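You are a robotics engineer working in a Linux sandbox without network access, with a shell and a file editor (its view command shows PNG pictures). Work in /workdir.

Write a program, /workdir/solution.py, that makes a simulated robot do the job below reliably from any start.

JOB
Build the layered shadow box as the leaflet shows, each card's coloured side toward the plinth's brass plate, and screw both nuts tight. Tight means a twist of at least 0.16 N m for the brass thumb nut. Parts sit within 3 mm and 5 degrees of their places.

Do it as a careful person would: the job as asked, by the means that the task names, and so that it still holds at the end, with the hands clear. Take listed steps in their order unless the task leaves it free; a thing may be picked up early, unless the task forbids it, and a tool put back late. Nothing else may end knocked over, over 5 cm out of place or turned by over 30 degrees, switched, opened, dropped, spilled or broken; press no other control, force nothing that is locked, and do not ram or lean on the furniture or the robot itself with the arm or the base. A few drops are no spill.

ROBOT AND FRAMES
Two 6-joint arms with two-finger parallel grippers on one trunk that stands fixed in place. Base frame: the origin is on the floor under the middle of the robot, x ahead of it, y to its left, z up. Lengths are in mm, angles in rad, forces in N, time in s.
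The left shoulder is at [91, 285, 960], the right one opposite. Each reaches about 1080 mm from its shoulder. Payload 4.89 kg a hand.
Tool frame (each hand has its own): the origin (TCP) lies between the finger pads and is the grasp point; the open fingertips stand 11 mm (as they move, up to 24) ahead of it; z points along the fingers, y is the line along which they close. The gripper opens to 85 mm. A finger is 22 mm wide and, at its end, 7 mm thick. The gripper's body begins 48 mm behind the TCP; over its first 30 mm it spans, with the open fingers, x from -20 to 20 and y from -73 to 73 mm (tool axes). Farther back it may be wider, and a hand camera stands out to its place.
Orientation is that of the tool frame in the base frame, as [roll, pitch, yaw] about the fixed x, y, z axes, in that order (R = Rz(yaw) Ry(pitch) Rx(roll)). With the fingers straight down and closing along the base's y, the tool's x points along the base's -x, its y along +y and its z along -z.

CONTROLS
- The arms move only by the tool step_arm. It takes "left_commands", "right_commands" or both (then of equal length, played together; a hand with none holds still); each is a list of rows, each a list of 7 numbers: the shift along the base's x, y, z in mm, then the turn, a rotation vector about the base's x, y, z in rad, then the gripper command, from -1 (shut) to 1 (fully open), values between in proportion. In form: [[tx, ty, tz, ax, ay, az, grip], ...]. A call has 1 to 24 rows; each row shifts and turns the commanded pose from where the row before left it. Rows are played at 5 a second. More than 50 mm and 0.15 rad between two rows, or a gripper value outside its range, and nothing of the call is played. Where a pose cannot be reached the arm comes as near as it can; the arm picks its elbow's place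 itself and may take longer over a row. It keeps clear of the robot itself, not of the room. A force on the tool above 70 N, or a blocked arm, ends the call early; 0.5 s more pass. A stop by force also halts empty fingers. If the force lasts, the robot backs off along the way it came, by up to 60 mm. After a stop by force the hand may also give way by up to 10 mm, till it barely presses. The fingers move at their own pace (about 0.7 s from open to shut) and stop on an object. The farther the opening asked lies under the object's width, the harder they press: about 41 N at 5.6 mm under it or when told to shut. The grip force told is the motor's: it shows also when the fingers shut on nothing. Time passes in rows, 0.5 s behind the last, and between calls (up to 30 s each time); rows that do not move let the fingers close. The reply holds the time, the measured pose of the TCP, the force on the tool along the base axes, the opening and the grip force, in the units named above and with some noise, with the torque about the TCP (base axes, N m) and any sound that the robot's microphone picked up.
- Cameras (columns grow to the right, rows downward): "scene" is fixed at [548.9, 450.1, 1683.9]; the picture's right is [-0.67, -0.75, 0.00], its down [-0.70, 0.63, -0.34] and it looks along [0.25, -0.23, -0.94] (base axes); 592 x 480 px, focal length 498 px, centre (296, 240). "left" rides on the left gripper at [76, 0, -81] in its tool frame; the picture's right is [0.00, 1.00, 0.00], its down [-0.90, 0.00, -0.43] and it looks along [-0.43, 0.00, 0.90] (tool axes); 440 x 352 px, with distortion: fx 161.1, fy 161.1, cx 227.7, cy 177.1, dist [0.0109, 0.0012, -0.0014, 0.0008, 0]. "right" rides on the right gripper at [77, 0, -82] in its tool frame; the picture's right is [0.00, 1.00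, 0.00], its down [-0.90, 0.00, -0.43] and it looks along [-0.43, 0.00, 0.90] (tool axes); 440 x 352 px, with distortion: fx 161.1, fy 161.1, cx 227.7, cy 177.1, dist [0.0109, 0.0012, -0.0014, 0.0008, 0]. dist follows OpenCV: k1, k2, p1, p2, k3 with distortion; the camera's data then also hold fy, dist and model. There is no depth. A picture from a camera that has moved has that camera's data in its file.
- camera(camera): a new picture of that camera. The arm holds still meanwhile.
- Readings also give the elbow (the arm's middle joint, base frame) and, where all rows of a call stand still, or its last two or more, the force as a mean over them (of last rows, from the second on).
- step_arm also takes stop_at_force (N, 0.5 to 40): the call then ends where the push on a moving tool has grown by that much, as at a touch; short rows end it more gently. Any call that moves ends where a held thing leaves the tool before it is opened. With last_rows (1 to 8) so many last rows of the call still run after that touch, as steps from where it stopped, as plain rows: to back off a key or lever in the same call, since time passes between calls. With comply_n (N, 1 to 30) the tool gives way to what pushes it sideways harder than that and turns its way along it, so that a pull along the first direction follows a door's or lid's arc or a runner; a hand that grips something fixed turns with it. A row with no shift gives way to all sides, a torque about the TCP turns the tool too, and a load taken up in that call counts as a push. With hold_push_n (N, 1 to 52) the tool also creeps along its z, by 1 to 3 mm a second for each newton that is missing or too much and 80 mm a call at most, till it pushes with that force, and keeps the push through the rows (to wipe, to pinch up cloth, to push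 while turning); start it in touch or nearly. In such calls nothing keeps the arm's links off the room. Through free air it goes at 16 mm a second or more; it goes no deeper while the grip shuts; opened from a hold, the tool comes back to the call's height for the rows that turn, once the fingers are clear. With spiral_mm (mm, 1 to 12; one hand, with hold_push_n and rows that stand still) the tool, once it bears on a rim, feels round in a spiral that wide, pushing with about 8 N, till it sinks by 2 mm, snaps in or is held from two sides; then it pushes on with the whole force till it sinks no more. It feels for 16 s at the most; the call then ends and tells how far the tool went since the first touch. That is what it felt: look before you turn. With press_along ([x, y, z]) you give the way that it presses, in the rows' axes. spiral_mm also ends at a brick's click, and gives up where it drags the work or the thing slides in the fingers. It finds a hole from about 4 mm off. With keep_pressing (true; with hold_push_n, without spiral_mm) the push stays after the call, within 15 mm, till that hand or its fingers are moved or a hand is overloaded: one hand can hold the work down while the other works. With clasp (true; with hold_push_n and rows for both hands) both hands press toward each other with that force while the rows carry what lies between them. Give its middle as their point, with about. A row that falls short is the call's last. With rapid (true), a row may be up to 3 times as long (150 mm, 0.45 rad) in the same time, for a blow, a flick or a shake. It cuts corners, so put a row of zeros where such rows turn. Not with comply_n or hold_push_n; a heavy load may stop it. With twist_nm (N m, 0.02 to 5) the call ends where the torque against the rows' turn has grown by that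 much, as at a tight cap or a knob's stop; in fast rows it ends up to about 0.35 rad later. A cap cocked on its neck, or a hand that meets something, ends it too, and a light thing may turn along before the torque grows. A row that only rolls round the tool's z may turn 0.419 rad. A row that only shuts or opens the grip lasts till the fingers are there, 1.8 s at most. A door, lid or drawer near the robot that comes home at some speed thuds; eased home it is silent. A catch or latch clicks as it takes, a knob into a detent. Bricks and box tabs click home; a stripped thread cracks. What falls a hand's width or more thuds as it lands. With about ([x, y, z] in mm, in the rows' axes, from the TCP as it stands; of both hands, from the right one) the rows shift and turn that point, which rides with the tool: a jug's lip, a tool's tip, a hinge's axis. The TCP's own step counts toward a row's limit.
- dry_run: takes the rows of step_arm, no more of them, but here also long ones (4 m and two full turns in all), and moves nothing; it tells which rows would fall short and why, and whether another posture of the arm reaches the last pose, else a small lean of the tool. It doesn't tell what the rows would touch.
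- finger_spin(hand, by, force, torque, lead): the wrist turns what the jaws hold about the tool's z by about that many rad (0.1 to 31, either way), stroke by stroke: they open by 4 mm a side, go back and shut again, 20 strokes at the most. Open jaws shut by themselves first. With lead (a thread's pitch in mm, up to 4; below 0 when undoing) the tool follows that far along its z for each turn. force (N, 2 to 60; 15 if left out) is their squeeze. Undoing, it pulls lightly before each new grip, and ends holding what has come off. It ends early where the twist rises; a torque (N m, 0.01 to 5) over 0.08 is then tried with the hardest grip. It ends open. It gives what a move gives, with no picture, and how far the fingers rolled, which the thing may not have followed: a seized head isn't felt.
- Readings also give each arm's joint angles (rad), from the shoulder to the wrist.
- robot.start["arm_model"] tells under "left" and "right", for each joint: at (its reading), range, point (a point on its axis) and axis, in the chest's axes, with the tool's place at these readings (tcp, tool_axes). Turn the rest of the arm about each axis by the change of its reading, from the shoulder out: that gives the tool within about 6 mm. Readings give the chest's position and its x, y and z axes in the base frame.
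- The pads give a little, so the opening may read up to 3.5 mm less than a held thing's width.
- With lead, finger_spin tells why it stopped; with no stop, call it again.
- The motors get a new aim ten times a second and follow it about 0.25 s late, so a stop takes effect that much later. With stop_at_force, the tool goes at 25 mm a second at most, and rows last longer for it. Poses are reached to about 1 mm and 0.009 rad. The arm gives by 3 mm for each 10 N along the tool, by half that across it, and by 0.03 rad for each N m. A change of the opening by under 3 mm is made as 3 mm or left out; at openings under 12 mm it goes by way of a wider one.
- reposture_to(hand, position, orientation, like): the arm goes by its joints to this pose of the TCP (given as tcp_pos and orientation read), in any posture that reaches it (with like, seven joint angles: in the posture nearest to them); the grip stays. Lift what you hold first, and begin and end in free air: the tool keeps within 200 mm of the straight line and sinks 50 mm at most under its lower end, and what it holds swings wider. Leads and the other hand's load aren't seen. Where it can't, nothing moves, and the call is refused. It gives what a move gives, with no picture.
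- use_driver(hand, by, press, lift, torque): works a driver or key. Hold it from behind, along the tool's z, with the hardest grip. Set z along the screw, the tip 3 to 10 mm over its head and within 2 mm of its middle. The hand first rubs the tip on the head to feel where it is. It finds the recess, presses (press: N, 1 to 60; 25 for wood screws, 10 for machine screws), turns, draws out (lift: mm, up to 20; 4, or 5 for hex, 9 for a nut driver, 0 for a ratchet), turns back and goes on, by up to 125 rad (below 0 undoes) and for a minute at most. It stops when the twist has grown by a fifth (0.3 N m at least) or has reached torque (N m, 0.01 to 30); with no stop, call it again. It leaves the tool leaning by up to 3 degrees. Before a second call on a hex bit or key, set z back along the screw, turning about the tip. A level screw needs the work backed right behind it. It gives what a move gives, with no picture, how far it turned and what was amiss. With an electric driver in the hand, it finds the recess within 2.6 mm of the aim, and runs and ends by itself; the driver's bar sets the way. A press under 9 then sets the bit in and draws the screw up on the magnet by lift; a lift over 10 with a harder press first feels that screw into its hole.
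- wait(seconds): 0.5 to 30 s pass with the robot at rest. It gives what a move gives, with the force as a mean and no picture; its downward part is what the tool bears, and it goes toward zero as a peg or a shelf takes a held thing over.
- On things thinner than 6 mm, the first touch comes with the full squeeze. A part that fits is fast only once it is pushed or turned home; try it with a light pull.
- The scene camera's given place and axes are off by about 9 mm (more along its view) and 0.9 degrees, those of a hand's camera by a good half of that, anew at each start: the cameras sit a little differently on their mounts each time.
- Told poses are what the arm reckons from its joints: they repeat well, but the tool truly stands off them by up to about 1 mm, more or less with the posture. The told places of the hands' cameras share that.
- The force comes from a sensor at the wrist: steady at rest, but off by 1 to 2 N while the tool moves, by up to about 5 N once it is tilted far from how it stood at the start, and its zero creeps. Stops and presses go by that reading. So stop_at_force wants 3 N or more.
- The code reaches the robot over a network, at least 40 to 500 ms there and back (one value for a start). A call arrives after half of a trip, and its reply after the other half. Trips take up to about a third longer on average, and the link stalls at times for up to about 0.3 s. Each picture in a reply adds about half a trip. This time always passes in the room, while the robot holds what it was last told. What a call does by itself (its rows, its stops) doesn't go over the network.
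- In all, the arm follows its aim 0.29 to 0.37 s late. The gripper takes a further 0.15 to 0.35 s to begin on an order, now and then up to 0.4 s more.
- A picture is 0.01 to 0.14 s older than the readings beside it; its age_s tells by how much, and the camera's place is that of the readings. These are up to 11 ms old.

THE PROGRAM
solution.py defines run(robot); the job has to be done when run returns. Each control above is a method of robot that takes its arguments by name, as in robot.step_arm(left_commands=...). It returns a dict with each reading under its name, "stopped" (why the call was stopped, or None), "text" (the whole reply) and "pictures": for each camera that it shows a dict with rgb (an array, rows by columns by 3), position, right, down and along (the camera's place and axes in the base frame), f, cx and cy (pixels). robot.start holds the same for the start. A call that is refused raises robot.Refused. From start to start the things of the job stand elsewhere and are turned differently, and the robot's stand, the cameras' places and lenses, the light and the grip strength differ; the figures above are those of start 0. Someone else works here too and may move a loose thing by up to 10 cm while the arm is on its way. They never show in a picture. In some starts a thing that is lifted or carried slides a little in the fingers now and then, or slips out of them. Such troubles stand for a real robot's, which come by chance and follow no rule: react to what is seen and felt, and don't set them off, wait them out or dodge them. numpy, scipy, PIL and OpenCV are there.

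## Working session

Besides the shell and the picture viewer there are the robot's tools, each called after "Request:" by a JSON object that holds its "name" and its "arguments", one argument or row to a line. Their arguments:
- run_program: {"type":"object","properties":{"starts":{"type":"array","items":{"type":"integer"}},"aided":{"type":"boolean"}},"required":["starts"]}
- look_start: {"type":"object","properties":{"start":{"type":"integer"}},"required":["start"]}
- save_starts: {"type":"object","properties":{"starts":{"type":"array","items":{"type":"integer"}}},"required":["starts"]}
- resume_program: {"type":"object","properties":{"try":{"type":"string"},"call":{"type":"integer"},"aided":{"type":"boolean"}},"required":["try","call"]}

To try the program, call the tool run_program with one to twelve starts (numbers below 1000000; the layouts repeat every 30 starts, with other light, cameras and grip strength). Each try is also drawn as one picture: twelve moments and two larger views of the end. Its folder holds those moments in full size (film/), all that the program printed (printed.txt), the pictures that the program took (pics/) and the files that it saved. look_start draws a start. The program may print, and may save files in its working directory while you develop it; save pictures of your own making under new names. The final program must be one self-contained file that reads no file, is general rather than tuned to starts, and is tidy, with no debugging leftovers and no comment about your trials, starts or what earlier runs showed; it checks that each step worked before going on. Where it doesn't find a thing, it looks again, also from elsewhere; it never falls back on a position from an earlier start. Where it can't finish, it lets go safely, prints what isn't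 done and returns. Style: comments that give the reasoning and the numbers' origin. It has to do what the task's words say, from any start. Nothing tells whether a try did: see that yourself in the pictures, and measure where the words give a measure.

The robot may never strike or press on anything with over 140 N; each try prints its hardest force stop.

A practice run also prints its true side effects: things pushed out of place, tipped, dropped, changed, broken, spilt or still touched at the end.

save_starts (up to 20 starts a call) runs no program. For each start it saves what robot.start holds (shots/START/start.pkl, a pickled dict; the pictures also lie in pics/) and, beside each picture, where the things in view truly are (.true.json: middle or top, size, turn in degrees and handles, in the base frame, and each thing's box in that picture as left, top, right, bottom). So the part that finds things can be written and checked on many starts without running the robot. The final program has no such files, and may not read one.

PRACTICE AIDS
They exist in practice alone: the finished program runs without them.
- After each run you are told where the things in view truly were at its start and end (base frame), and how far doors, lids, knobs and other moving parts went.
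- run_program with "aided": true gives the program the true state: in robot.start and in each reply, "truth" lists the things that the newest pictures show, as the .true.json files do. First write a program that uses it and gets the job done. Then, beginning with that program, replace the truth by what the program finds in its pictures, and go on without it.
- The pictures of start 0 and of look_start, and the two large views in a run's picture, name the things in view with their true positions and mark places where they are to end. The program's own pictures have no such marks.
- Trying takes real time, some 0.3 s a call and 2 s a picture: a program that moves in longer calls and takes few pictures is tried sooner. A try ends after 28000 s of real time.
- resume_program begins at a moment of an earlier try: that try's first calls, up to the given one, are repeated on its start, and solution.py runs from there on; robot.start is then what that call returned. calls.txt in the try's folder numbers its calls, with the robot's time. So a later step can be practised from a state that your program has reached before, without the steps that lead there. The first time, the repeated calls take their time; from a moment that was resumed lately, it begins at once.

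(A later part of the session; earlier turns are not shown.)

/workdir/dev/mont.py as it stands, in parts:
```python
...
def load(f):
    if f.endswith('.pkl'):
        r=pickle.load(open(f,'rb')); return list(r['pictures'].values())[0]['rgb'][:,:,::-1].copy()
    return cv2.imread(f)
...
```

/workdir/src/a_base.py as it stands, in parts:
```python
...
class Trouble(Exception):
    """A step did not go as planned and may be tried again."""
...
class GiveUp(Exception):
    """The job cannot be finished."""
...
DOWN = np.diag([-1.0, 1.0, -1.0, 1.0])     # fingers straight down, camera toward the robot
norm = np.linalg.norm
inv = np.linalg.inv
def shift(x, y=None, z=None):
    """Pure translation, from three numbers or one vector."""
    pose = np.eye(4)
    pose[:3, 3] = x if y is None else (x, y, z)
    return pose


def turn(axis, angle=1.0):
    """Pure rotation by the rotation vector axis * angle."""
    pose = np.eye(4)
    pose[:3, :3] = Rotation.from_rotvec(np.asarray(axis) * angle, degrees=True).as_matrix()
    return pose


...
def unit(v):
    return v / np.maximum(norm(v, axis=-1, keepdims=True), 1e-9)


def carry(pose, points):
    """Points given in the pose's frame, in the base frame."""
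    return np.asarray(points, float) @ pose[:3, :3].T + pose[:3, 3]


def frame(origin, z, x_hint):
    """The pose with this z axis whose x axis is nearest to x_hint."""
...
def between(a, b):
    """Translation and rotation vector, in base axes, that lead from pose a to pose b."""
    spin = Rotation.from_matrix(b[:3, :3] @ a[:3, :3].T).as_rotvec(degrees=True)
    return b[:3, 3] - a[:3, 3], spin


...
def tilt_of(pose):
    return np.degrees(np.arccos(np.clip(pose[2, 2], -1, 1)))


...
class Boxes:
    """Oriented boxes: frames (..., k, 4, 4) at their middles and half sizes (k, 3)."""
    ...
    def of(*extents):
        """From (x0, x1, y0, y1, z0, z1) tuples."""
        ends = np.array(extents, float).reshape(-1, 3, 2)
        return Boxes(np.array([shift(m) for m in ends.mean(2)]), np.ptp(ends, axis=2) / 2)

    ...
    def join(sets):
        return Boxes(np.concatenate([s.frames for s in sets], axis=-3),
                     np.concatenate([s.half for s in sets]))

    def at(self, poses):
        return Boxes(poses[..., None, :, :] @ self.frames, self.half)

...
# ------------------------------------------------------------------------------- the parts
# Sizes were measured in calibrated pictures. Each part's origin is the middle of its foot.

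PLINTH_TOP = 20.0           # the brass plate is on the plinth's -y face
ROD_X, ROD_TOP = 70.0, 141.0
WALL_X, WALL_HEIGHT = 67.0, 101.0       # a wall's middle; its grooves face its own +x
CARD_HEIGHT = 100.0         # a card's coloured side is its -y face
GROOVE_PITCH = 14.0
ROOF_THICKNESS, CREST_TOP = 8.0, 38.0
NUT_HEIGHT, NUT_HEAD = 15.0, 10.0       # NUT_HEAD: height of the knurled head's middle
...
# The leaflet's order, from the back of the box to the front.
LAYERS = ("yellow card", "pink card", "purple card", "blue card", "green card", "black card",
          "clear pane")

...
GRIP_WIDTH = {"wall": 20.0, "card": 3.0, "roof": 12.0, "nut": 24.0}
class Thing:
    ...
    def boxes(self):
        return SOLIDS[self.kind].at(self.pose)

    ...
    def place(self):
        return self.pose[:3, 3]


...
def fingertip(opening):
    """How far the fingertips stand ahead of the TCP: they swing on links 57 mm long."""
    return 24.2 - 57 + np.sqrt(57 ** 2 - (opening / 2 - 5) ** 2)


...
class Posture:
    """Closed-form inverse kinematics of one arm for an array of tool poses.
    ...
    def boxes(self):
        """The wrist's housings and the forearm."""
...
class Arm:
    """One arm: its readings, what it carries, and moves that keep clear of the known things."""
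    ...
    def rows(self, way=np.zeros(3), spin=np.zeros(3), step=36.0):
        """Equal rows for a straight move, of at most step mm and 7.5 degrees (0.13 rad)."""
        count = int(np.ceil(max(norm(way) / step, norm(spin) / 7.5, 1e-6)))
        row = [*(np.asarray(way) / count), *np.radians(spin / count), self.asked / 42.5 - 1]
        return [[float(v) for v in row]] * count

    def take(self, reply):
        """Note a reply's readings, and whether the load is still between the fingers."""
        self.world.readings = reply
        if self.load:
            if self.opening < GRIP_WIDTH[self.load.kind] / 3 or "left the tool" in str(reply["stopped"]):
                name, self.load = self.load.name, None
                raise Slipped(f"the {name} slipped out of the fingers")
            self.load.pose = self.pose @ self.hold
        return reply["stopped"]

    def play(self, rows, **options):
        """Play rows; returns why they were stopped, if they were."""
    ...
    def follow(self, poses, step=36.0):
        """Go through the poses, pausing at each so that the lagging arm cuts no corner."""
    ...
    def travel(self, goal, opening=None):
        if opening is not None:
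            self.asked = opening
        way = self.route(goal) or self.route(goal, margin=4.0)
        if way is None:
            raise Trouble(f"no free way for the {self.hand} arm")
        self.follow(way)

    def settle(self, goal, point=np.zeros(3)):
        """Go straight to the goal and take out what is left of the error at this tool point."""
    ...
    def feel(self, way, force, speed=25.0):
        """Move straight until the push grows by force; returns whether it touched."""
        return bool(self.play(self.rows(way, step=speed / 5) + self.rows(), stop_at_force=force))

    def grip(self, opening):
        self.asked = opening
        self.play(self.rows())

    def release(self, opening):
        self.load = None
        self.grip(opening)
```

```bash
cd /workdir; cat > src/c_job.py <<'E'


# ------------------------------------------------------------------------------- the scene


class World:
    """What is known of the things on the table, and the latest readings."""

    def __init__(self, robot):
        self.robot = robot
        self.readings = robot.start
        self.things = []
        self.built = {}             # parts on the plinth -> their poses in the plinth's frame
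        self.left, self.right = Arm(self, "left"), Arm(self, "right")

    def all(self, kind):
        return [thing for thing in self.things if thing.kind == kind]

    def one(self, kind):
        return self.all(kind)[0]

    @property
    def room_wall(self):
        return self.one("table").place[1] if self.all("table") else np.inf

    def put(self, thing, pose):
        """Note a thing's pose; what is built on the plinth goes with the plinth."""
        thing.pose = pose
        if thing.kind == "plinth":
            for part, seat in self.built.items():
                part.pose = pose @ seat

    def obstacles(self, arm, *without):
        other = (self.right if arm is self.left else self.left).boxes()
        return Boxes.join([Boxes(other.frames[0], other.half + 15)]
                          + [thing.boxes for thing in self.things if thing not in without])


# ------------------------------------------------------------------------------- grasps

OPEN = {"wall": 38.0, "card": 20.0, "roof": 30.0, "nut": 36.0}


def pinch(point, along, closing, kind, depth, aside=0.0):
    """Tool pose, in a part's frame, that has the point `depth` inside the fingertips."""
    pose = frame(point, along, np.cross(closing, along))
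    return pose @ shift(-aside, 0, depth - fingertip(GRIP_WIDTH[kind]))


def top_grasps(kind):
    """Grasps across the top of a wall, card or roof, and a penalty for each.

    The pads lie flat on both faces, so the tool may lean within the part's plane. That
    shortens the reach and keeps the forearm off the room's wall.
    """
    closing, height, depth, leans, offsets = {
        "card": (Y, CARD_HEIGHT - 6, 10, range(-40, 41, 10), (-30, -15, 0, 15, 30)),
        "wall": (X, WALL_HEIGHT - 10, 14, range(-30, 31, 10), (0,)),
        "roof": (Y, CREST_TOP - 12, 11, range(-20, 21, 10), (0,))}[kind]
    grasps, penalties = [], []
    for side, lean, offset in itertools.product((1, -1), leans, offsets):
        point = height * Z + offset * np.cross(closing, Z)
        grasps.append(pinch(point, carry(turn(closing, lean), -Z), side * closing, kind, depth))
        penalties.append(0.12 * abs(lean) + 0.1 * abs(offset))
    return np.array(grasps), np.array(penalties)


def nut_grasps(leans):
    """Grasps across a nut's head; the tool leans by these angles from the nut's axis."""
    grasps = []
    for heading, lean in itertools.product(range(0, 360, 15), leans):
        closing = carry(turn(Z, heading), Y)
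        along = carry(turn(closing, lean), -Z)
        # Taking the nut near a corner of the pads keeps the other corner off the table.
        for aside in (0,) if len(leans) == 1 else (-6, 0, 6):
            grasps.append(pinch(NUT_HEAD * Z, along, closing, "nut", 6.5, aside))
    return np.array(grasps)


class Grasp:
    """A way to take a part: the tool in the part's frame, and how far the part is tipped."""

    def __init__(self, part, tool, tip=np.eye(4)):
        self.part, self.tool, self.tip = part, tool, tip

    @property
    def pose(self):
        return self.part.pose @ self.tip @ self.tool

    @property
    def out(self):
        """From the grasp to where the fingers are clear of the part."""
        if self.part.kind == "nut":
            return -35 * self.pose[:3, 2]
        return 38 * (self.part.pose @ self.tip)[:3, 2]


# ------------------------------------------------------------------------------- the job

LIFT = {"wall": 40.0, "card": 26.0, "roof": 30.0, "nut": 30.0}     # clears pin or holder
HOVER = {"wall": ROD_TOP - PLINTH_TOP + 8, "card": WALL_HEIGHT + 9, "roof": 28.0, "nut": 19.0}


def wall_seat(end):
    return shift(end * WALL_X, 0, PLINTH_TOP) @ turn(Z, 90 + 90 * end)


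def card_seat(layer):
    return shift(0, GROOVE_PITCH * (3 - layer), PLINTH_TOP)


def nut_seat(end):
    return shift(end * ROD_X, 0, PLINTH_TOP + WALL_HEIGHT + ROOF_THICKNESS)


ROOF_SEAT = shift(0, 0, PLINTH_TOP + WALL_HEIGHT)


class Job:
    def __init__(self, robot):
        self.world = World(robot)
        self.arm, self.helper = self.world.left, self.world.right
        self.sight = Sight(self.world)
        self.done = []

    @property
    def plinth(self):
        return self.world.one("plinth")

    # -- choosing

    def rate(self, stages, opening, *without):
        """Merit of each of several ways to do something, given as arrays of tool poses to
        pass; -inf for those that touch something or are out of reach."""
        spare = np.min([self.arm.spare(poses) for poses in stages], axis=0)
        gap = np.full(len(spare), -1.0)
        fixed = self.world.obstacles(self.arm, *without)
        for some in np.array_split(np.flatnonzero(spare > 0), len(spare) // 200 + 1):
            if len(some):
                gap[some] = np.min([self.arm.boxes(poses[some], opening).gap(fixed, 10.0)
                                    for poses in stages], axis=0)
        return np.where(gap > 0.8, gap + 0.35 * np.minimum(spare, 25), -np.inf)

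    def rate_taking(self, part, tools, tip=np.eye(4)):
        poses = part.pose @ tip @ tools
        outs = np.array([shift(Grasp(part, tool, tip).out) for tool in tools])
        return self.rate([poses, outs @ poses, shift(LIFT[part.kind] * Z) @ poses],
                         OPEN[part.kind], part)

    def choose_top_grasp(self, part, seats, plinth_pose=None):
        """The best (merit, grasp, seat) for moving a wall, card or roof to one of the seats."""
        plinth_pose = self.plinth.pose if plinth_pose is None else plinth_pose
        tools, penalties = top_grasps(part.kind)
        # A card has 4 degrees of play in its holder; tipping it toward the robot adds reach.
        tips = (0, -3, 3) if part.kind == "card" else (0,)
        options = []
        for tip in tips:
            taking = self.rate_taking(part, tools, turn(X, tip)) - penalties - abs(tip)
            for seat in seats:
                over = shift(HOVER[part.kind] * Z) @ plinth_pose @ seat @ tools
                merit = taking + self.rate([over], OPEN[part.kind], part)
                best = np.argmax(merit)
                options.append((merit[best], Grasp(part, tools[best], turn(X, tip)), seat))
        return max(options, key=lambda option: option[0])

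    # -- taking and setting down

    def take(self, grasp):
        """Look again from close by, grip the part and lift it clear."""
        part, arm = grasp.part, self.arm
        arm.travel(shift(grasp.out) @ grasp.pose, OPEN[part.kind])
        if not self.sight.confirm(part):
            raise Trouble(f"the {part.name} is not where it was")
        arm.settle(shift(grasp.out) @ grasp.pose, fingertip(GRIP_WIDTH[part.kind]) * Z)
        if arm.feel(-grasp.out, 6):
            raise Trouble(f"the fingers met something on their way to the {part.name}")
        arm.grip(0.0)
        if abs(arm.opening - GRIP_WIDTH[part.kind]) > 2:
            raise Trouble(f"the fingers closed to {arm.opening:.1f} mm on the {part.name}")
        arm.load, arm.hold = part, inv(grasp.tool)
        self.sight.note("gripped")
        up = Z if part.kind == "nut" else unit(grasp.out)
        arm.follow([shift(LIFT[part.kind] * up) @ arm.pose], step=10.0)

    def hover(self, seat):
        """Bring the load over its seat, and correct by what the cameras show of both."""
        arm = self.arm

        def goal():
            return shift(HOVER[arm.load.kind] * Z) @ self.plinth.pose @ seat @ inv(arm.hold)

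        arm.travel(goal())
        for _ in range(3):
            aimed = goal()
            self.sight.check_load()
            arm.settle(goal(), arm.hold[:3, 3])
            way, spin = between(aimed, goal())
            if norm(way) < 2 and norm(spin) < 1.5:
                break

    def above_seat(self, seat):
        return self.arm.load.place[2] - (self.plinth.pose @ seat)[2, 3]

    def lower(self, seat, height, force, speed=25.0):
        """Lower the load to this height over its seat; returns whether it got there."""
        self.arm.feel((height - self.above_seat(seat)) * Z, force, speed)
        return self.above_seat(seat) < height + 1.5

    def feel_for_rod(self, spiral):
        """Press lightly and circle until the load's hole finds the rod."""
        self.arm.play(self.arm.rows() * 3, hold_push_n=6, spiral_mm=spiral,
                      press_along=[0, 0, -1])

    def let_go(self, seat, opening):
        part = self.arm.load
        self.arm.release(opening)
        self.world.built[part] = seat
        part.pose = self.plinth.pose @ seat
        self.back_off()

    def back_off(self, distance=35.0):
        """Draw the hand up, or up and back where straight up is out of reach."""
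        pose = self.arm.pose
        goals = np.array([shift(distance * Z) @ pose, pose @ shift(-distance * Z)])
        self.arm.follow([goals[0] if self.arm.spare(goals)[0] > 0 else goals[1]], step=15.0)

    def attempt(self, what, step, part):
        """Run a step until it works; after a mishap get clear and find the part again."""
        for _ in range(4):
            try:
                step()
                self.done.append(what)
                self.sight.note("done " + what)
                return
            except Trouble as trouble:
                print(f"{what}: {trouble}")
                self.recover(part)
        raise GiveUp(f"{what} failed four times")

    def recover(self, part):
        if self.arm.load is None:
            self.arm.grip(OPEN[part.kind])
            self.back_off()
            self.sight.find_again(part)
        else:
            self.back_off(15.0)

    # -- the walls

    def fit_wall(self, wall, end):
        seat = wall_seat(end)
        if self.arm.load is None:
            self.take(self.planned(wall, [seat])[0])
        self.hover(seat)
        for _ in range(4):
            if self.lower(seat, 1.0, 8) or self.above_seat(seat) < 8:
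                break
            self.sight.note("caught")
            self.feel_for_rod(4)
        else:
            raise Trouble("the wall does not slide down its rod")
        # Left alone, a wall that stands on the rims of its dowel holes drops home.
        self.let_go(seat, OPEN["wall"])
        self.sight.check_seated(wall)

    def planned(self, part, seats):
        merit, grasp, seat = self.choose_top_grasp(part, seats)
        if merit == -np.inf:
            raise GiveUp(f"the {part.name} cannot be reached")
        return grasp, seat

    # -- the cards

    def fit_card(self, card, layer):
        seat, arm = card_seat(layer), self.arm
        if arm.load is None:
            self.take(self.planned(card, [seat])[0])
        self.hover(seat)
        # The fingers do not fit between two cards, so they stop 3 mm over the walls' tops
        # and the card slides the last bit down its grooves.
        tips = carry(arm.pose, [(x, 0, fingertip(0)) for x in (-11, 11)])
        room = tips[:, 2].min() - (self.plinth.pose @ ROOF_SEAT)[2, 3] - 3
        if not self.lower(seat, self.above_seat(seat) - room, 6):
            arm.follow([shift((HOVER["card"] - self.above_seat(seat)) * Z) @ arm.pose], step=10.0)
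            raise Trouble(f"the {card.name} does not go into its grooves")
        self.let_go(seat, 14.0)
        self.sight.check_seated(card)

    # -- the roof

    def fit_roof(self, roof):
        seats = [ROOF_SEAT, ROOF_SEAT @ turn(Z, 180)]
        if self.arm.load is None:
            grasp, self.roof_seat = self.planned(roof, seats)
            self.take(grasp)
        seat = self.roof_seat
        self.hover(seat)
        for _ in range(3):
            # Slowly, and not quite down: landing flat on both walls gives a hard knock.
            if self.lower(seat, 3.0, 5, speed=6.0) or self.above_seat(seat) < 8:
                break
            self.sight.note("caught")
            self.feel_for_rod(3)
        else:
            raise Trouble("the roof does not slide down the rods")
        self.let_go(seat, OPEN["roof"])
        self.sight.check_seated(roof)

    # -- the nuts

    def spin_grasp(self, nut, end):
        """The best grasp along the nut's axis, as turning it needs, or None."""
        if tilt_of(nut.pose) > 8:
            return None
        tools = nut_grasps([0])
        comfort = abs(Posture(1, nut.pose @ tools).roll) / 90
        merit = self.rate_taking(nut, tools) - comfort
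        return Grasp(nut, tools[np.argmax(merit)]) if merit.max() > 3 else None

    def free_spot(self, nut):
        """An open place on the board from which the nut is easy to take."""
        board = self.world.one("board")
        grid = np.array([(x, y) for x in range(-140, 1, 20) for y in range(-200, 201, 20)])
        spots = np.array([board.pose @ shift(x, y, 0) for x, y in grid])
        fixed = self.world.obstacles(self.arm, nut, board, self.world.one("table"))
        room = Boxes.of((-12, 12, -12, 12, 0, 120)).at(spots).gap(fixed, 70.0)
        reach = self.arm.spare(shift(30 * Z) @ spots @ DOWN)
        merit = room + np.minimum(reach, 40) - 0.1 * norm(grid - (-110, 0), axis=1)
        return spots[np.argmax(merit)]

    def stage_nut(self, nut):
        """Move a nut that lies askew or in a tight place to the open, upright if possible.

        If the fingers can only get at its underside, it is first laid on its side with its
        top toward the robot, so that the next grasp can stand it up.
        """
        # Turned about its own axis, the nut's y axis is level, and so are some of the grasps.
        if tilt_of(nut.pose) > 1:
            nut.pose = frame(nut.place, nut.pose[:3, 2], Z)
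        tools = nut_grasps(range(-165, 180, 15))
        taking = self.rate_taking(nut, tools)
        tools, taking = tools[taking > -np.inf], taking[taking > -np.inf]
        lean = np.degrees(np.arccos(np.clip(-(nut.pose @ tools)[:, 2, 2], -1, 1)))
        taking -= 0.04 * lean + 4 * abs((nut.pose @ tools)[:, 2, 1])
        spot = self.free_spot(nut)
        upright = [spot @ turn(Z, yaw) for yaw in range(0, 360, 30)]
        lying = [spot @ shift(0, 0, 12) @ turn(Y, -90) @ turn(Z, roll) @ shift(0, 0, -NUT_HEAD)
                 for roll in range(0, 360, 15)]
        for rests in (upright, lying) if len(tools) else ():
            merit = np.array([taking + self.rate([shift(1.0 * Z) @ rest @ tools], OPEN["nut"], nut)
                              - Posture(1, rest @ tools).roll / 90 for rest in rests])
            if merit.max() > -np.inf:
                r, g = np.unravel_index(np.argmax(merit), merit.shape)
                self.take(Grasp(nut, tools[g]))
                self.arm.travel(shift(25 * Z) @ rests[r] @ tools[g])
                self.arm.feel(-24 * Z, 4, speed=15.0)
                self.arm.release(OPEN["nut"])
                nut.pose = rests[r]
                self.arm.follow([self.arm.pose @ shift(-40 * Z)], step=15.0)
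                self.sight.find_again(nut)
                return
        raise GiveUp("a nut lies where the fingers cannot get at it")

    def fit_nut(self, nut, end):
        arm = self.arm
        if arm.load is None:
            for _ in range(4):
                grasp = self.spin_grasp(nut, end)
                if grasp:
                    break
                self.stage_nut(nut)
            else:
                raise Trouble("the nut does not come to stand upright")
            self.take(grasp)
        # The nut is round, so the tool may come to the rod with any roll.
        seat = inv(self.plinth.pose) @ shift((self.plinth.pose @ nut_seat(end))[:3, 3])
        seat = seat @ inv(frame(np.zeros(3), Z, (inv(arm.hold) @ inv(DOWN))[:3, 0]))
        self.hover(seat)
        # The rod stands 12 mm over the roof, and the nut slips 6.5 mm onto it before it bites.
        for _ in range(3):
            self.lower(seat, 3.5, 3, speed=6.0)
            if self.above_seat(seat) < 8:
                break
            self.sight.note("caught")
            self.feel_for_rod(3)
        else:
            raise Trouble("the nut does not go onto its rod")
        arm.load = None
        self.world.built[nut] = seat
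        for _ in range(4):
            reply = self.world.robot.finger_spin(hand="left", by=31, force=15, torque=0.22, lead=1.0)
            stopped = arm.take(reply)
            self.sight.note(f"spin {stopped} {reply['fingers rolled']}")
            if stopped:
                break
        arm.asked = OPEN["nut"]
        nut.pose = self.plinth.pose @ seat
        self.back_off()
        self.sight.check_seated(nut)

    # -- all of it

    def run(self):
        world = self.world
        self.helper.travel(PARK)
        self.sight.survey()
        shoulder = Posture(1, DOWN[None]).shoulder
        ends = sorted((1, -1), key=lambda e: norm((self.plinth.pose @ wall_seat(e))[:3, 3] - shoulder))
        walls = sorted(world.all("wall"), key=lambda wall: wall.place[0])
        for wall, end in zip(walls, ends):
            self.attempt("a side wall", lambda: self.fit_wall(wall, end), wall)
        self.helper.travel(self.sight.watch_pose())
        for layer, name in enumerate(LAYERS):
            card = next(card for card in world.all("card") if card.name == name)
            self.attempt(f"the {name}", lambda: self.fit_card(card, layer), card)
        self.helper.travel(PARK)
        roof = world.one("roof")
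        self.attempt("the roof", lambda: self.fit_roof(roof), roof)
        self.sight.find_nuts()
        for nut, end in zip(world.all("nut"), ends):
            self.attempt("a thumb nut", lambda: self.fit_nut(nut, end), nut)
        self.arm.travel(shift(600, 300, 1080) @ DOWN)


PARK = shift(480, -250, 1050) @ DOWN


def run(robot):
    job = Job(robot)
    try:
        job.run()
    except (GiveUp, Trouble) as reason:
        print(f"Stopped: {reason}. Done so far: {job.done}")
E
cat > dev/stub_sight.py <<'E'

import pickle
np.set_printoptions(precision=1,suppress=True,linewidth=200)
NAMES={'yellow':'yellow card','pink':'pink card','purple':'purple card','blue':'blue card','green':'green card','black':'black card','pane':'clear pane'}
def t_kind(t):
    n=t['name']
    for k in ('plinth','wall','roof','nut'):
        if k in n: return k,k
    for k in NAMES:
        if k in n: return 'card',NAMES[k]
    return None,None
def t_pose(t):
    k,_=t_kind(t); h={'plinth':141,'wall':101,'card':100,'roof':38,'nut':15}[k]
    R=turn(Z,t['yaw'])
    c=np.array(t['centre'],float)
    if k=='nut' and t['tilt']>3:
        R=turn(X,-t['tilt']) if t['tilt']>80 and c[1]>515 else turn(Y,-t['tilt'])
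    P=shift(c)@R@shift(0,0,-h/2)
    if t['tilt']<=3 and abs(P[2,3]-749)<1.1: P[2,3]=749
    if t['tilt']<=3 and abs(P[2,3]-740)<1.1: P[2,3]=740
    return P
CAMERA=shift(76,0,-81)@frame(np.zeros(3),(-.431,0,.902),Y)
def aim(eye,target,up,above=15):
    """tool pose with the camera at eye and target `above` degrees over the picture's middle"""
    ahead=unit(np.asarray(target,float)-eye)
    return frame(eye,ahead,np.cross(ahead,up))@turn(X,-above)@inv(CAMERA)
class Sight:
    def __init__(s,world):
        s.w=world; s.n=0; s.seen={}; s.truth=list(world.robot.start.get('truth',[]))
        orig=world.robot.step_arm
    def shot(s,tag,cam='left'):
        r=s.w.robot.camera(camera=cam)
        d=dict(r); d['state']={k:v for k,v in s.w.readings.items() if k not in('pictures','text','truth')}
        d['things']=[(t.name,t.kind,t.pose.copy()) for t in s.w.things]; d['load']=s.w.left.load.name if s.w.left.load else None; d['hold']=s.w.left.hold
        pickle.dump(d,open(f'{s.n:03d}_{tag}_{cam}.pkl','wb')); s.n+=1
        s.truth=r['truth']; s.watch(); return r
    def match(s,th,truth=None):
        c=[t for t in (truth or s.truth) if t_kind(t)[1]==th.name]
        if th.kind in('wall','nut'):
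            o=[x for x in s.w.all(th.kind) if x is not th]
            c=[t for t in c if not any(norm(t_pose(t)[:3,3]-x.place)<12 for x in o)]
        return min(c,key=lambda t:norm(t_pose(t)[:3,3]-th.place)) if c else None
    def watch(s):
        for th in s.w.things:
            if th.kind in('plinth','wall','card','roof','nut') and th is not s.w.left.load:
                t=s.match(th)
                if t is None: continue
                key=(tuple(t['centre']),t['tilt'])
                if norm(t_pose(t)[:3,3]-th.place)>3 and s.seen.get(th)!=key:
                    print(f"  !! t={s.w.readings['t']} {th.name} expected {th.place} is",t['centre'],t['yaw'],t['tilt'])
                s.seen[th]=key
    def note(s,tag):
        a=s.w.left; x=''
        if a.load:
            t=s.match(a.load,s.w.readings.get('truth'))
            if t:
                h={'wall':101,'card':100,'roof':38,'nut':15}[a.load.kind]
                x=f"{a.load.name} off {np.array(t['centre'])-carry(a.load.pose,(0,0,h/2))} yaw {t['yaw']} tilt {t['tilt']}"
        print(f"t={s.w.readings['t']} {tag} tcp {a.pose[:3,3]} op {a.opening} {x}")
    def survey(s):
        w=s.w; a=w.left; T=list(w.robot.start['truth'])
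        a.travel(aim(np.array([570,300,1160.]),(800,300,749),-X),0.0); T+=s.shot('over')['truth']
        y=[t for t in T if 'yellow' in t['name']][0]; B=shift(y['centre'][0],y['centre'][1]-182,749)
        w.things=[Thing('board','board',B),Thing('table','table',B@shift(0,350,-9)),Thing('leaflet','leaflet',B@shift(190,2,-9)@turn(Y,30))]
        for x,yy in((-70,182),(0,182),(70,182),(140,182),(5,-182),(72,-182),(140,-182)): w.things.append(Thing('holder','holder',B@shift(x,yy,0)@turn(Z,-90)))
        s.add(T)
        for t in w.all('wall'): w.things.append(Thing('pin','pin',t.pose.copy()))
        for i,(e,t,u) in enumerate((((-220,110,270),(20,170,40),-X),((-20,60,300),(30,200,0),Y),((-200,0,230),(60,0,10),-X),((-20,-40,300),(0,-190,0),-Y),((-220,-120,270),(0,-170,40),-X))):
            a.travel(aim(carry(B,e),carry(B,t),u)); s.add(s.shot('survey')['truth'])
    def add(s,T):
        for t in T:
            k,n=t_kind(t)
            if k and not any(x.name==n and (k not in('wall','nut') or norm(x.place-t_pose(t)[:3,3])<12) for x in s.w.things) and len([x for x in s.w.things if x.name==n])<2: s.w.things.append(Thing(n,k,t_pose(t)))
    def confirm(s,part):
        s.shot('confirm_'+part.kind); t=s.match(part)
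        return t is not None and norm(t_pose(t)[:3,3]-part.place)<3
    def check_load(s):
        a=s.w.left; s.shot('hover_'+a.load.kind)
        t=s.match(a.load); h={'wall':101,'card':100,'roof':38,'nut':15}[a.load.kind]
        if a.load.kind=='card': s.shot('hover_card','right')
        p=s.match(s.w.one('plinth'))
        if p and norm(t_pose(p)[:3,3]-s.w.one('plinth').place)>2: s.w.put(s.w.one('plinth'),t_pose(p))
        s.note('hover')
        if t:
            off=np.array(t['centre'])-carry(a.load.pose,(0,0,h/2))
            if norm(off)>1.8:
                off=a.pose[:3,:3].T@off; off[1]=0; a.hold=shift(off)@a.hold; a.load.pose=a.pose@a.hold; print('  !! slid',off,t['tilt'])
    def check_seated(s,part):
        s.shot('seated_'+part.kind); t=s.match(part); print('   seated',part.name,t and (t['centre'],t['yaw'],t['tilt']))
    def find_again(s,part):
        a=s.w.left; B=s.w.one('board').pose
        c=np.clip(carry(inv(B),part.place),(-150,-150,0),(60,120,0))
        a.travel(aim(carry(B,c+(-120,0,290)),part.place,-X)); s.shot('again_'+part.kind); t=s.match(part)
        if t is None: s.shot('again','scene'); t=s.match(part)
        if t is None: raise GiveUp('lost')
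        print('   found',part.name,t['centre'],t['yaw'],t['tilt'])
        if t['tilt']>10 and part.kind!='nut': s.shot('fallen','scene'); raise GiveUp('fallen')
        part.pose=t_pose(t)
    def find_nuts(s):
        for n in s.w.all('nut'): s.find_again(n)
    def watch_pose(s):
        p=s.w.one('plinth').place
        return aim(p+(-320,-110,190),p+(0,0,130),Z,20)
E
cat > dev/mock.py <<'E'
"""kinematic mock robot, for testing the planning offline"""
import sys,pickle,json,glob,time,numpy as np
from scipy.spatial.transform import Rotation as Rot
def truth_of(s):
    T={}
    for f in glob.glob(f'/workdir/shots/{s}/pics/*.true.json'):
        for t in json.load(open(f))['things']: T[(t['name'],tuple(t['centre']))]=t
    return list(T.values())
class Mock:
    class Refused(Exception): pass
    def __init__(s,n,g):
        s.start=pickle.load(open(f'/workdir/shots/{n}/start.pkl','rb')); s.start['truth']=truth_of(n); s.st={k:v for k,v in s.start.items() if k!='pictures'}; s.g=g; s.calls=0; s.width=None
    def step_arm(s,left_commands=None,right_commands=None,**k):
        s.calls+=1; st=dict(s.st)
        for h,rows in(('left',left_commands),('right',right_commands)):
            if not rows: continue
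            assert len(rows)<=24
            p=np.array(st[h+'_tcp_pos'],float); R=Rot.from_euler('xyz',st[h+'_orientation'])
            for r in rows:
                assert np.linalg.norm(r[:3])<=50 and np.linalg.norm(r[3:6])<=.15 and -1<=r[6]<=1
                p+=r[:3]; R=Rot.from_rotvec(r[3:6])*R
            st[h+'_tcp_pos']=list(p); st[h+'_orientation']=list(R.as_euler('xyz')); w=42.5*(rows[-1][6]+1)
            if h=='left':
                if w>0: s.held=None
                elif st['left_opening']>0 and s.width: s.held=s.width; s.width=None
                w=max(w,getattr(s,'held',None) or 0)
            st[h+'_opening']=w; st['t']=round(st['t']+len(rows)*.2+.9,1)
        s.st=st; return st
    def finger_spin(s,**k):
        st=dict(s.st); st['stopped']='the twist at the wrist rose to the torque asked for'; st['fingers rolled']=36; s.st['left_opening']=st['left_opening']=35; s.st['t']+=140; return st
if __name__=='__main__':
    g={}; exec(open('/workdir/src/a_base.py').read()+open('/workdir/dev/stub_sight.py').read()+open('/workdir/src/c_job.py').read(),g)
    S=g['Sight']; V=len(sys.argv)<3
    S.shot=lambda s,*a:{'truth':s.w.robot.start['truth']}
    def confirm(s,p): s.w.robot.width=g['GRIP_WIDTH'][p.kind]; return True
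    S.confirm=confirm; S.check_load=lambda s:None; S.check_seated=lambda s,p:None; S.find_again=lambda s,p:print('   staged',p.place,round(g['tilt_of'](p.pose))) if s.w.left.asked==36 and s.w.robot.staged else None; S.find_nuts=lambda s:None
    def note(s,tag):
        a=s.w.left
        if tag=='gripped':
            s.w.robot.staged=a.load.kind=='nut'
            if V or a.load.kind=='nut': print(f"  t={s.w.readings['t']} {a.load.name} tcp {a.pose[:3,3]} z {a.pose[:3,2]*10} x {a.pose[:3,0]} spare {a.spare(a.pose[None])}")
    S.note=note
    for n in sys.argv[1:]:
        t=time.time(); m=Mock(int(n),g); m.staged=False; print('== start',n); g['run'](m); print('   sim',m.st['t'],'calls',m.calls,'cpu',round(time.time()-t,1))
E
python3 dev/mock.py 0
```

```text
== start 0
  t=31.5 wall tcp [659.  73. 850.] z [  0.   0. -10.] x [ 0. -1.  0.] spare [59.1]
  t=57.6 wall tcp [719.  73. 850.] z [  0.   0. -10.] x [ 0. -1.  0.] spare [60.6]
  t=90.2 yellow card tcp [790.  419.6 856.9] z [ 0.   1.7 -9.8] x [0.  1.  0.2] spare [26.1]
  t=112.2 pink card tcp [795.   73.  857.1] z [  0.  -0. -10.] x [0. 1. 0.] spare [65.]
  t=134.0 purple card tcp [930.  432.2 856.2] z [ 0.   3.4 -9.4] x [0.  0.9 0.3] spare [39.9]
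  t=155.8 blue card tcp [924.4  77.8 856.1] z [ 0.5 -3.4 -9.4] x [ 0.   0.9 -0.3] spare [22.4]
  t=177.6 green card tcp [860.  432.2 856.2] z [ 0.   3.4 -9.4] x [0.  0.9 0.3] spare [45.1]
  t=199.2 black card tcp [720.  432.2 856.2] z [ 0.   3.4 -9.4] x [0.  0.9 0.3] spare [45.1]
  t=220.2 clear pane tcp [862.   73.  857.1] z [  0.  -0. -10.] x [0. 1. 0.] spare [35.9]
  t=247.5 roof tcp [694.  255.  788.2] z [  0.  -0. -10.] x [0. 1. 0.] spare [65.]
  t=270.3 nut tcp [634.3 551.1 766.5] z [ 0.6  7.  -7.1] x [0.1 0.7 0.7] spare [21.9]
   staged [670. 255. 749.] 0
  t=289.0 nut tcp [670.  255.  776.3] z [  0.  -0. -10.] x [-1. -0.  0.] spare [65.]
  t=448.1 nut tcp [818.6 419.4 777. ] z [ 4.9  0.9 -8.7] x [-0.9 -0.2 -0.5] spare [8.9]
   staged [670. 255. 749.] 0
  t=465.0 nut tcp [670.  255.  776.3] z [  0.   0. -10.] x [-1.  0.  0.] spare [65.]
   sim 619.2 calls 148 cpu 2.4
```

```bash
cd /workdir; python3 dev/mock.py $(seq 1 29) 2>&1 | grep -v -E "z \[ *-?0\. +-?0\. +-10|staged \[.*\] 0|sim " | cut -c1-150
```

```text
== start 1
  t=269.9 nut tcp [828.  524.1 770. ] z [ 0.   5.  -8.7] x [0.  0.9 0.5] spare [3.6]
   staged [680. 255. 761.] 90
  t=291.2 nut tcp [654.9 255.  771.3] z [ 9.7 -0.  -2.6] x [-0.3 -0.  -1. ] spare [60.3]
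Stopped: a nut lies where the fingers cannot get at it. Done so far: ['a side wall', 'a side wall', 'the yellow card', 'the pink card', 'the purple ca
== start 2
  t=270.1 nut tcp [958.4 495.  777. ] z [ 2.3  4.4 -8.7] x [0.4 0.8 0.5] spare [14.4]
  t=451.4 nut tcp [631.2 499.5 769.3] z [ 7.5  6.1 -2.6] x [-0.2 -0.2 -1. ] spare [37.]
== start 3
  t=270.9 nut tcp [593.8 323.  768.8] z [ -0.5  -0.  -10. ] x [-1.  -0.   0.1] spare [64.8]
  t=447.7 nut tcp [654.2 552.1 766.5] z [ 0.7  7.  -7.1] x [0.1 0.7 0.7] spare [22.1]
== start 4
  t=270.1 nut tcp [816.8 549.1 766.5] z [ 1.1  7.  -7.1] x [0.1 0.7 0.7] spare [22.3]
  t=449.3 nut tcp [594.2 506.7 768.3] z [ 2.   4.8 -8.5] x [-0.4  0.8  0.4] spare [23.5]
== start 5
  t=269.7 nut tcp [744.8 544.3 766.5] z [ 1.9  6.8 -7.1] x [0.2 0.7 0.7] spare [25.]
== start 6
Stopped: a nut lies where the fingers cannot get at it. Done so far: ['a side wall', 'a side wall', 'the yellow card', 'the pink card', 'the purple ca
== start 7
  t=269.7 nut tcp [647.3 515.  766.5] z [-0.2  7.1 -7.1] x [-0.   0.7  0.7] spare [20.1]
Stopped: a nut lies where the fingers cannot get at it. Done so far: ['a side wall', 'a side wall', 'the yellow card', 'the pink card', 'the purple ca
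== start 8
  t=283.5 nut tcp [752.3 534.6 777. ] z [ 1.   4.9 -8.7] x [0.2 0.9 0.5] spare [37.4]
  t=461.7 nut tcp [593.9 396.  769.3] z [ -0.3   0.  -10. ] x [-1.  0.  0.] spare [64.6]
== start 9
Stopped: the yellow card cannot be reached. Done so far: ['a side wall', 'a side wall']
== start 10
Stopped: a nut lies where the fingers cannot get at it. Done so far: ['a side wall', 'a side wall', 'the yellow card', 'the pink card', 'the purple ca
== start 11
  t=270.1 nut tcp [597.2 285.  769.2] z [-1.2  0.  -9.9] x [-1.   0.   0.1] spare [65.]
  t=449.0 nut tcp [751.2 437.6 777.2] z [ 2.3  1.2 -9.7] x [0.9 0.5 0.3] spare [2.8]
== start 12
== start 13
  t=346.4 nut tcp [610.3 527.6 769.3] z [ 8.8  4.1 -2.6] x [-0.2 -0.1 -1. ] spare [33.8]
  t=525.2 nut tcp [688.2 545.8 777. ] z [-1.8  4.7 -8.7] x [ 0.3 -0.8 -0.5] spare [32.]
== start 14
  t=272.3 nut tcp [602.9 447.4 769.3] z [ 8.4  4.8 -2.6] x [-0.2 -0.1 -1. ] spare [43.5]
  t=453.0 nut tcp [748.4 428.5 775.5] z [ 5.9  4.  -7.1] x [0.6 0.4 0.7] spare [9.4]
== start 15
  t=269.9 nut tcp [792.6 550.  766.5] z [ 0.4  7.1 -7.1] x [0.  0.7 0.7] spare [20.9]
  t=449.3 nut tcp [596.9  79.  769.3] z [-1.6 -0.  -9.9] x [-1.   0.   0.2] spare [62.1]
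== start 16
  t=285.1 nut tcp [747.8 483.8 777. ] z [ 4.7  1.7 -8.7] x [-0.8 -0.3 -0.5] spare [25.8]
== start 17
Stopped: a nut lies where the fingers cannot get at it. Done so far: ['a side wall', 'a side wall', 'the yellow card', 'the pink card', 'the purple ca
== start 18
Stopped: the blue card cannot be reached. Done so far: ['a side wall', 'a side wall', 'the yellow card', 'the pink card', 'the purple card']
== start 19
  t=444.4 nut tcp [591.  549.  768.5] z [ 7.5 -0.  -6.6] x [-0.7  0.  -0.8] spare [23.]
== start 20
Stopped: a nut lies where the fingers cannot get at it. Done so far: ['a side wall', 'a side wall', 'the yellow card', 'the pink card', 'the purple ca
== start 21
  t=271.5 nut tcp [958.3 411.3 777.2] z [ 2.5  0.6 -9.7] x [-0.9 -0.2 -0.3] spare [6.8]
== start 22
  t=269.7 nut tcp [849.7 539.4 766.5] z [ 2.1  6.8 -7.1] x [0.2 0.7 0.7] spare [24.8]
  t=448.1 nut tcp [898.8 431.6 777.2] z [-2.3  1.2 -9.7] x [-0.9  0.4  0.3] spare [0.7]
== start 23
  t=270.1 nut tcp [676.4 537.5 766.5] z [ 2.3  6.7 -7.1] x [0.2 0.7 0.7] spare [26.5]
  t=452.0 nut tcp [818.2 462.8 775.5] z [ 6.   3.7 -7.1] x [0.6 0.4 0.7] spare [5.4]
== start 24
  t=270.1 nut tcp [593.2 450.3 768.2] z [ 3.6  2.6 -9. ] x [-0.1  1.   0.2] spare [26.6]
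  t=447.9 nut tcp [789.2 544.1 766.5] z [ 0.7  7.  -7.1] x [0.1 0.7 0.7] spare [21.5]
== start 25
  t=269.7 nut tcp [620.  452.3 777.2] z [ 0.1  2.6 -9.7] x [0.  1.  0.3] spare [21.2]
Stopped: a nut lies where the fingers cannot get at it. Done so far: ['a side wall', 'a side wall', 'the yellow card', 'the pink card', 'the purple ca
== start 26
  t=430.0 nut tcp [748.9 441.4 777. ] z [ 4.5  2.3 -8.7] x [-0.8 -0.4 -0.5] spare [20.6]
== start 27
Stopped: the yellow card cannot be reached. Done so far: ['a side wall', 'a side wall']
== start 28
  t=271.7 nut tcp [610.5 491.5 769.3] z [ 8.   5.4 -2.6] x [-0.2 -0.1 -1. ] spare [38.]
Stopped: a nut lies where the fingers cannot get at it. Done so far: ['a side wall', 'a side wall', 'the yellow card', 'the pink card', 'the purple ca
== start 29
  t=269.5 nut tcp [848.2 538.2 766.5] z [ 1.6  6.9 -7.1] x [0.2 0.7 0.7] spare [23.2]
```

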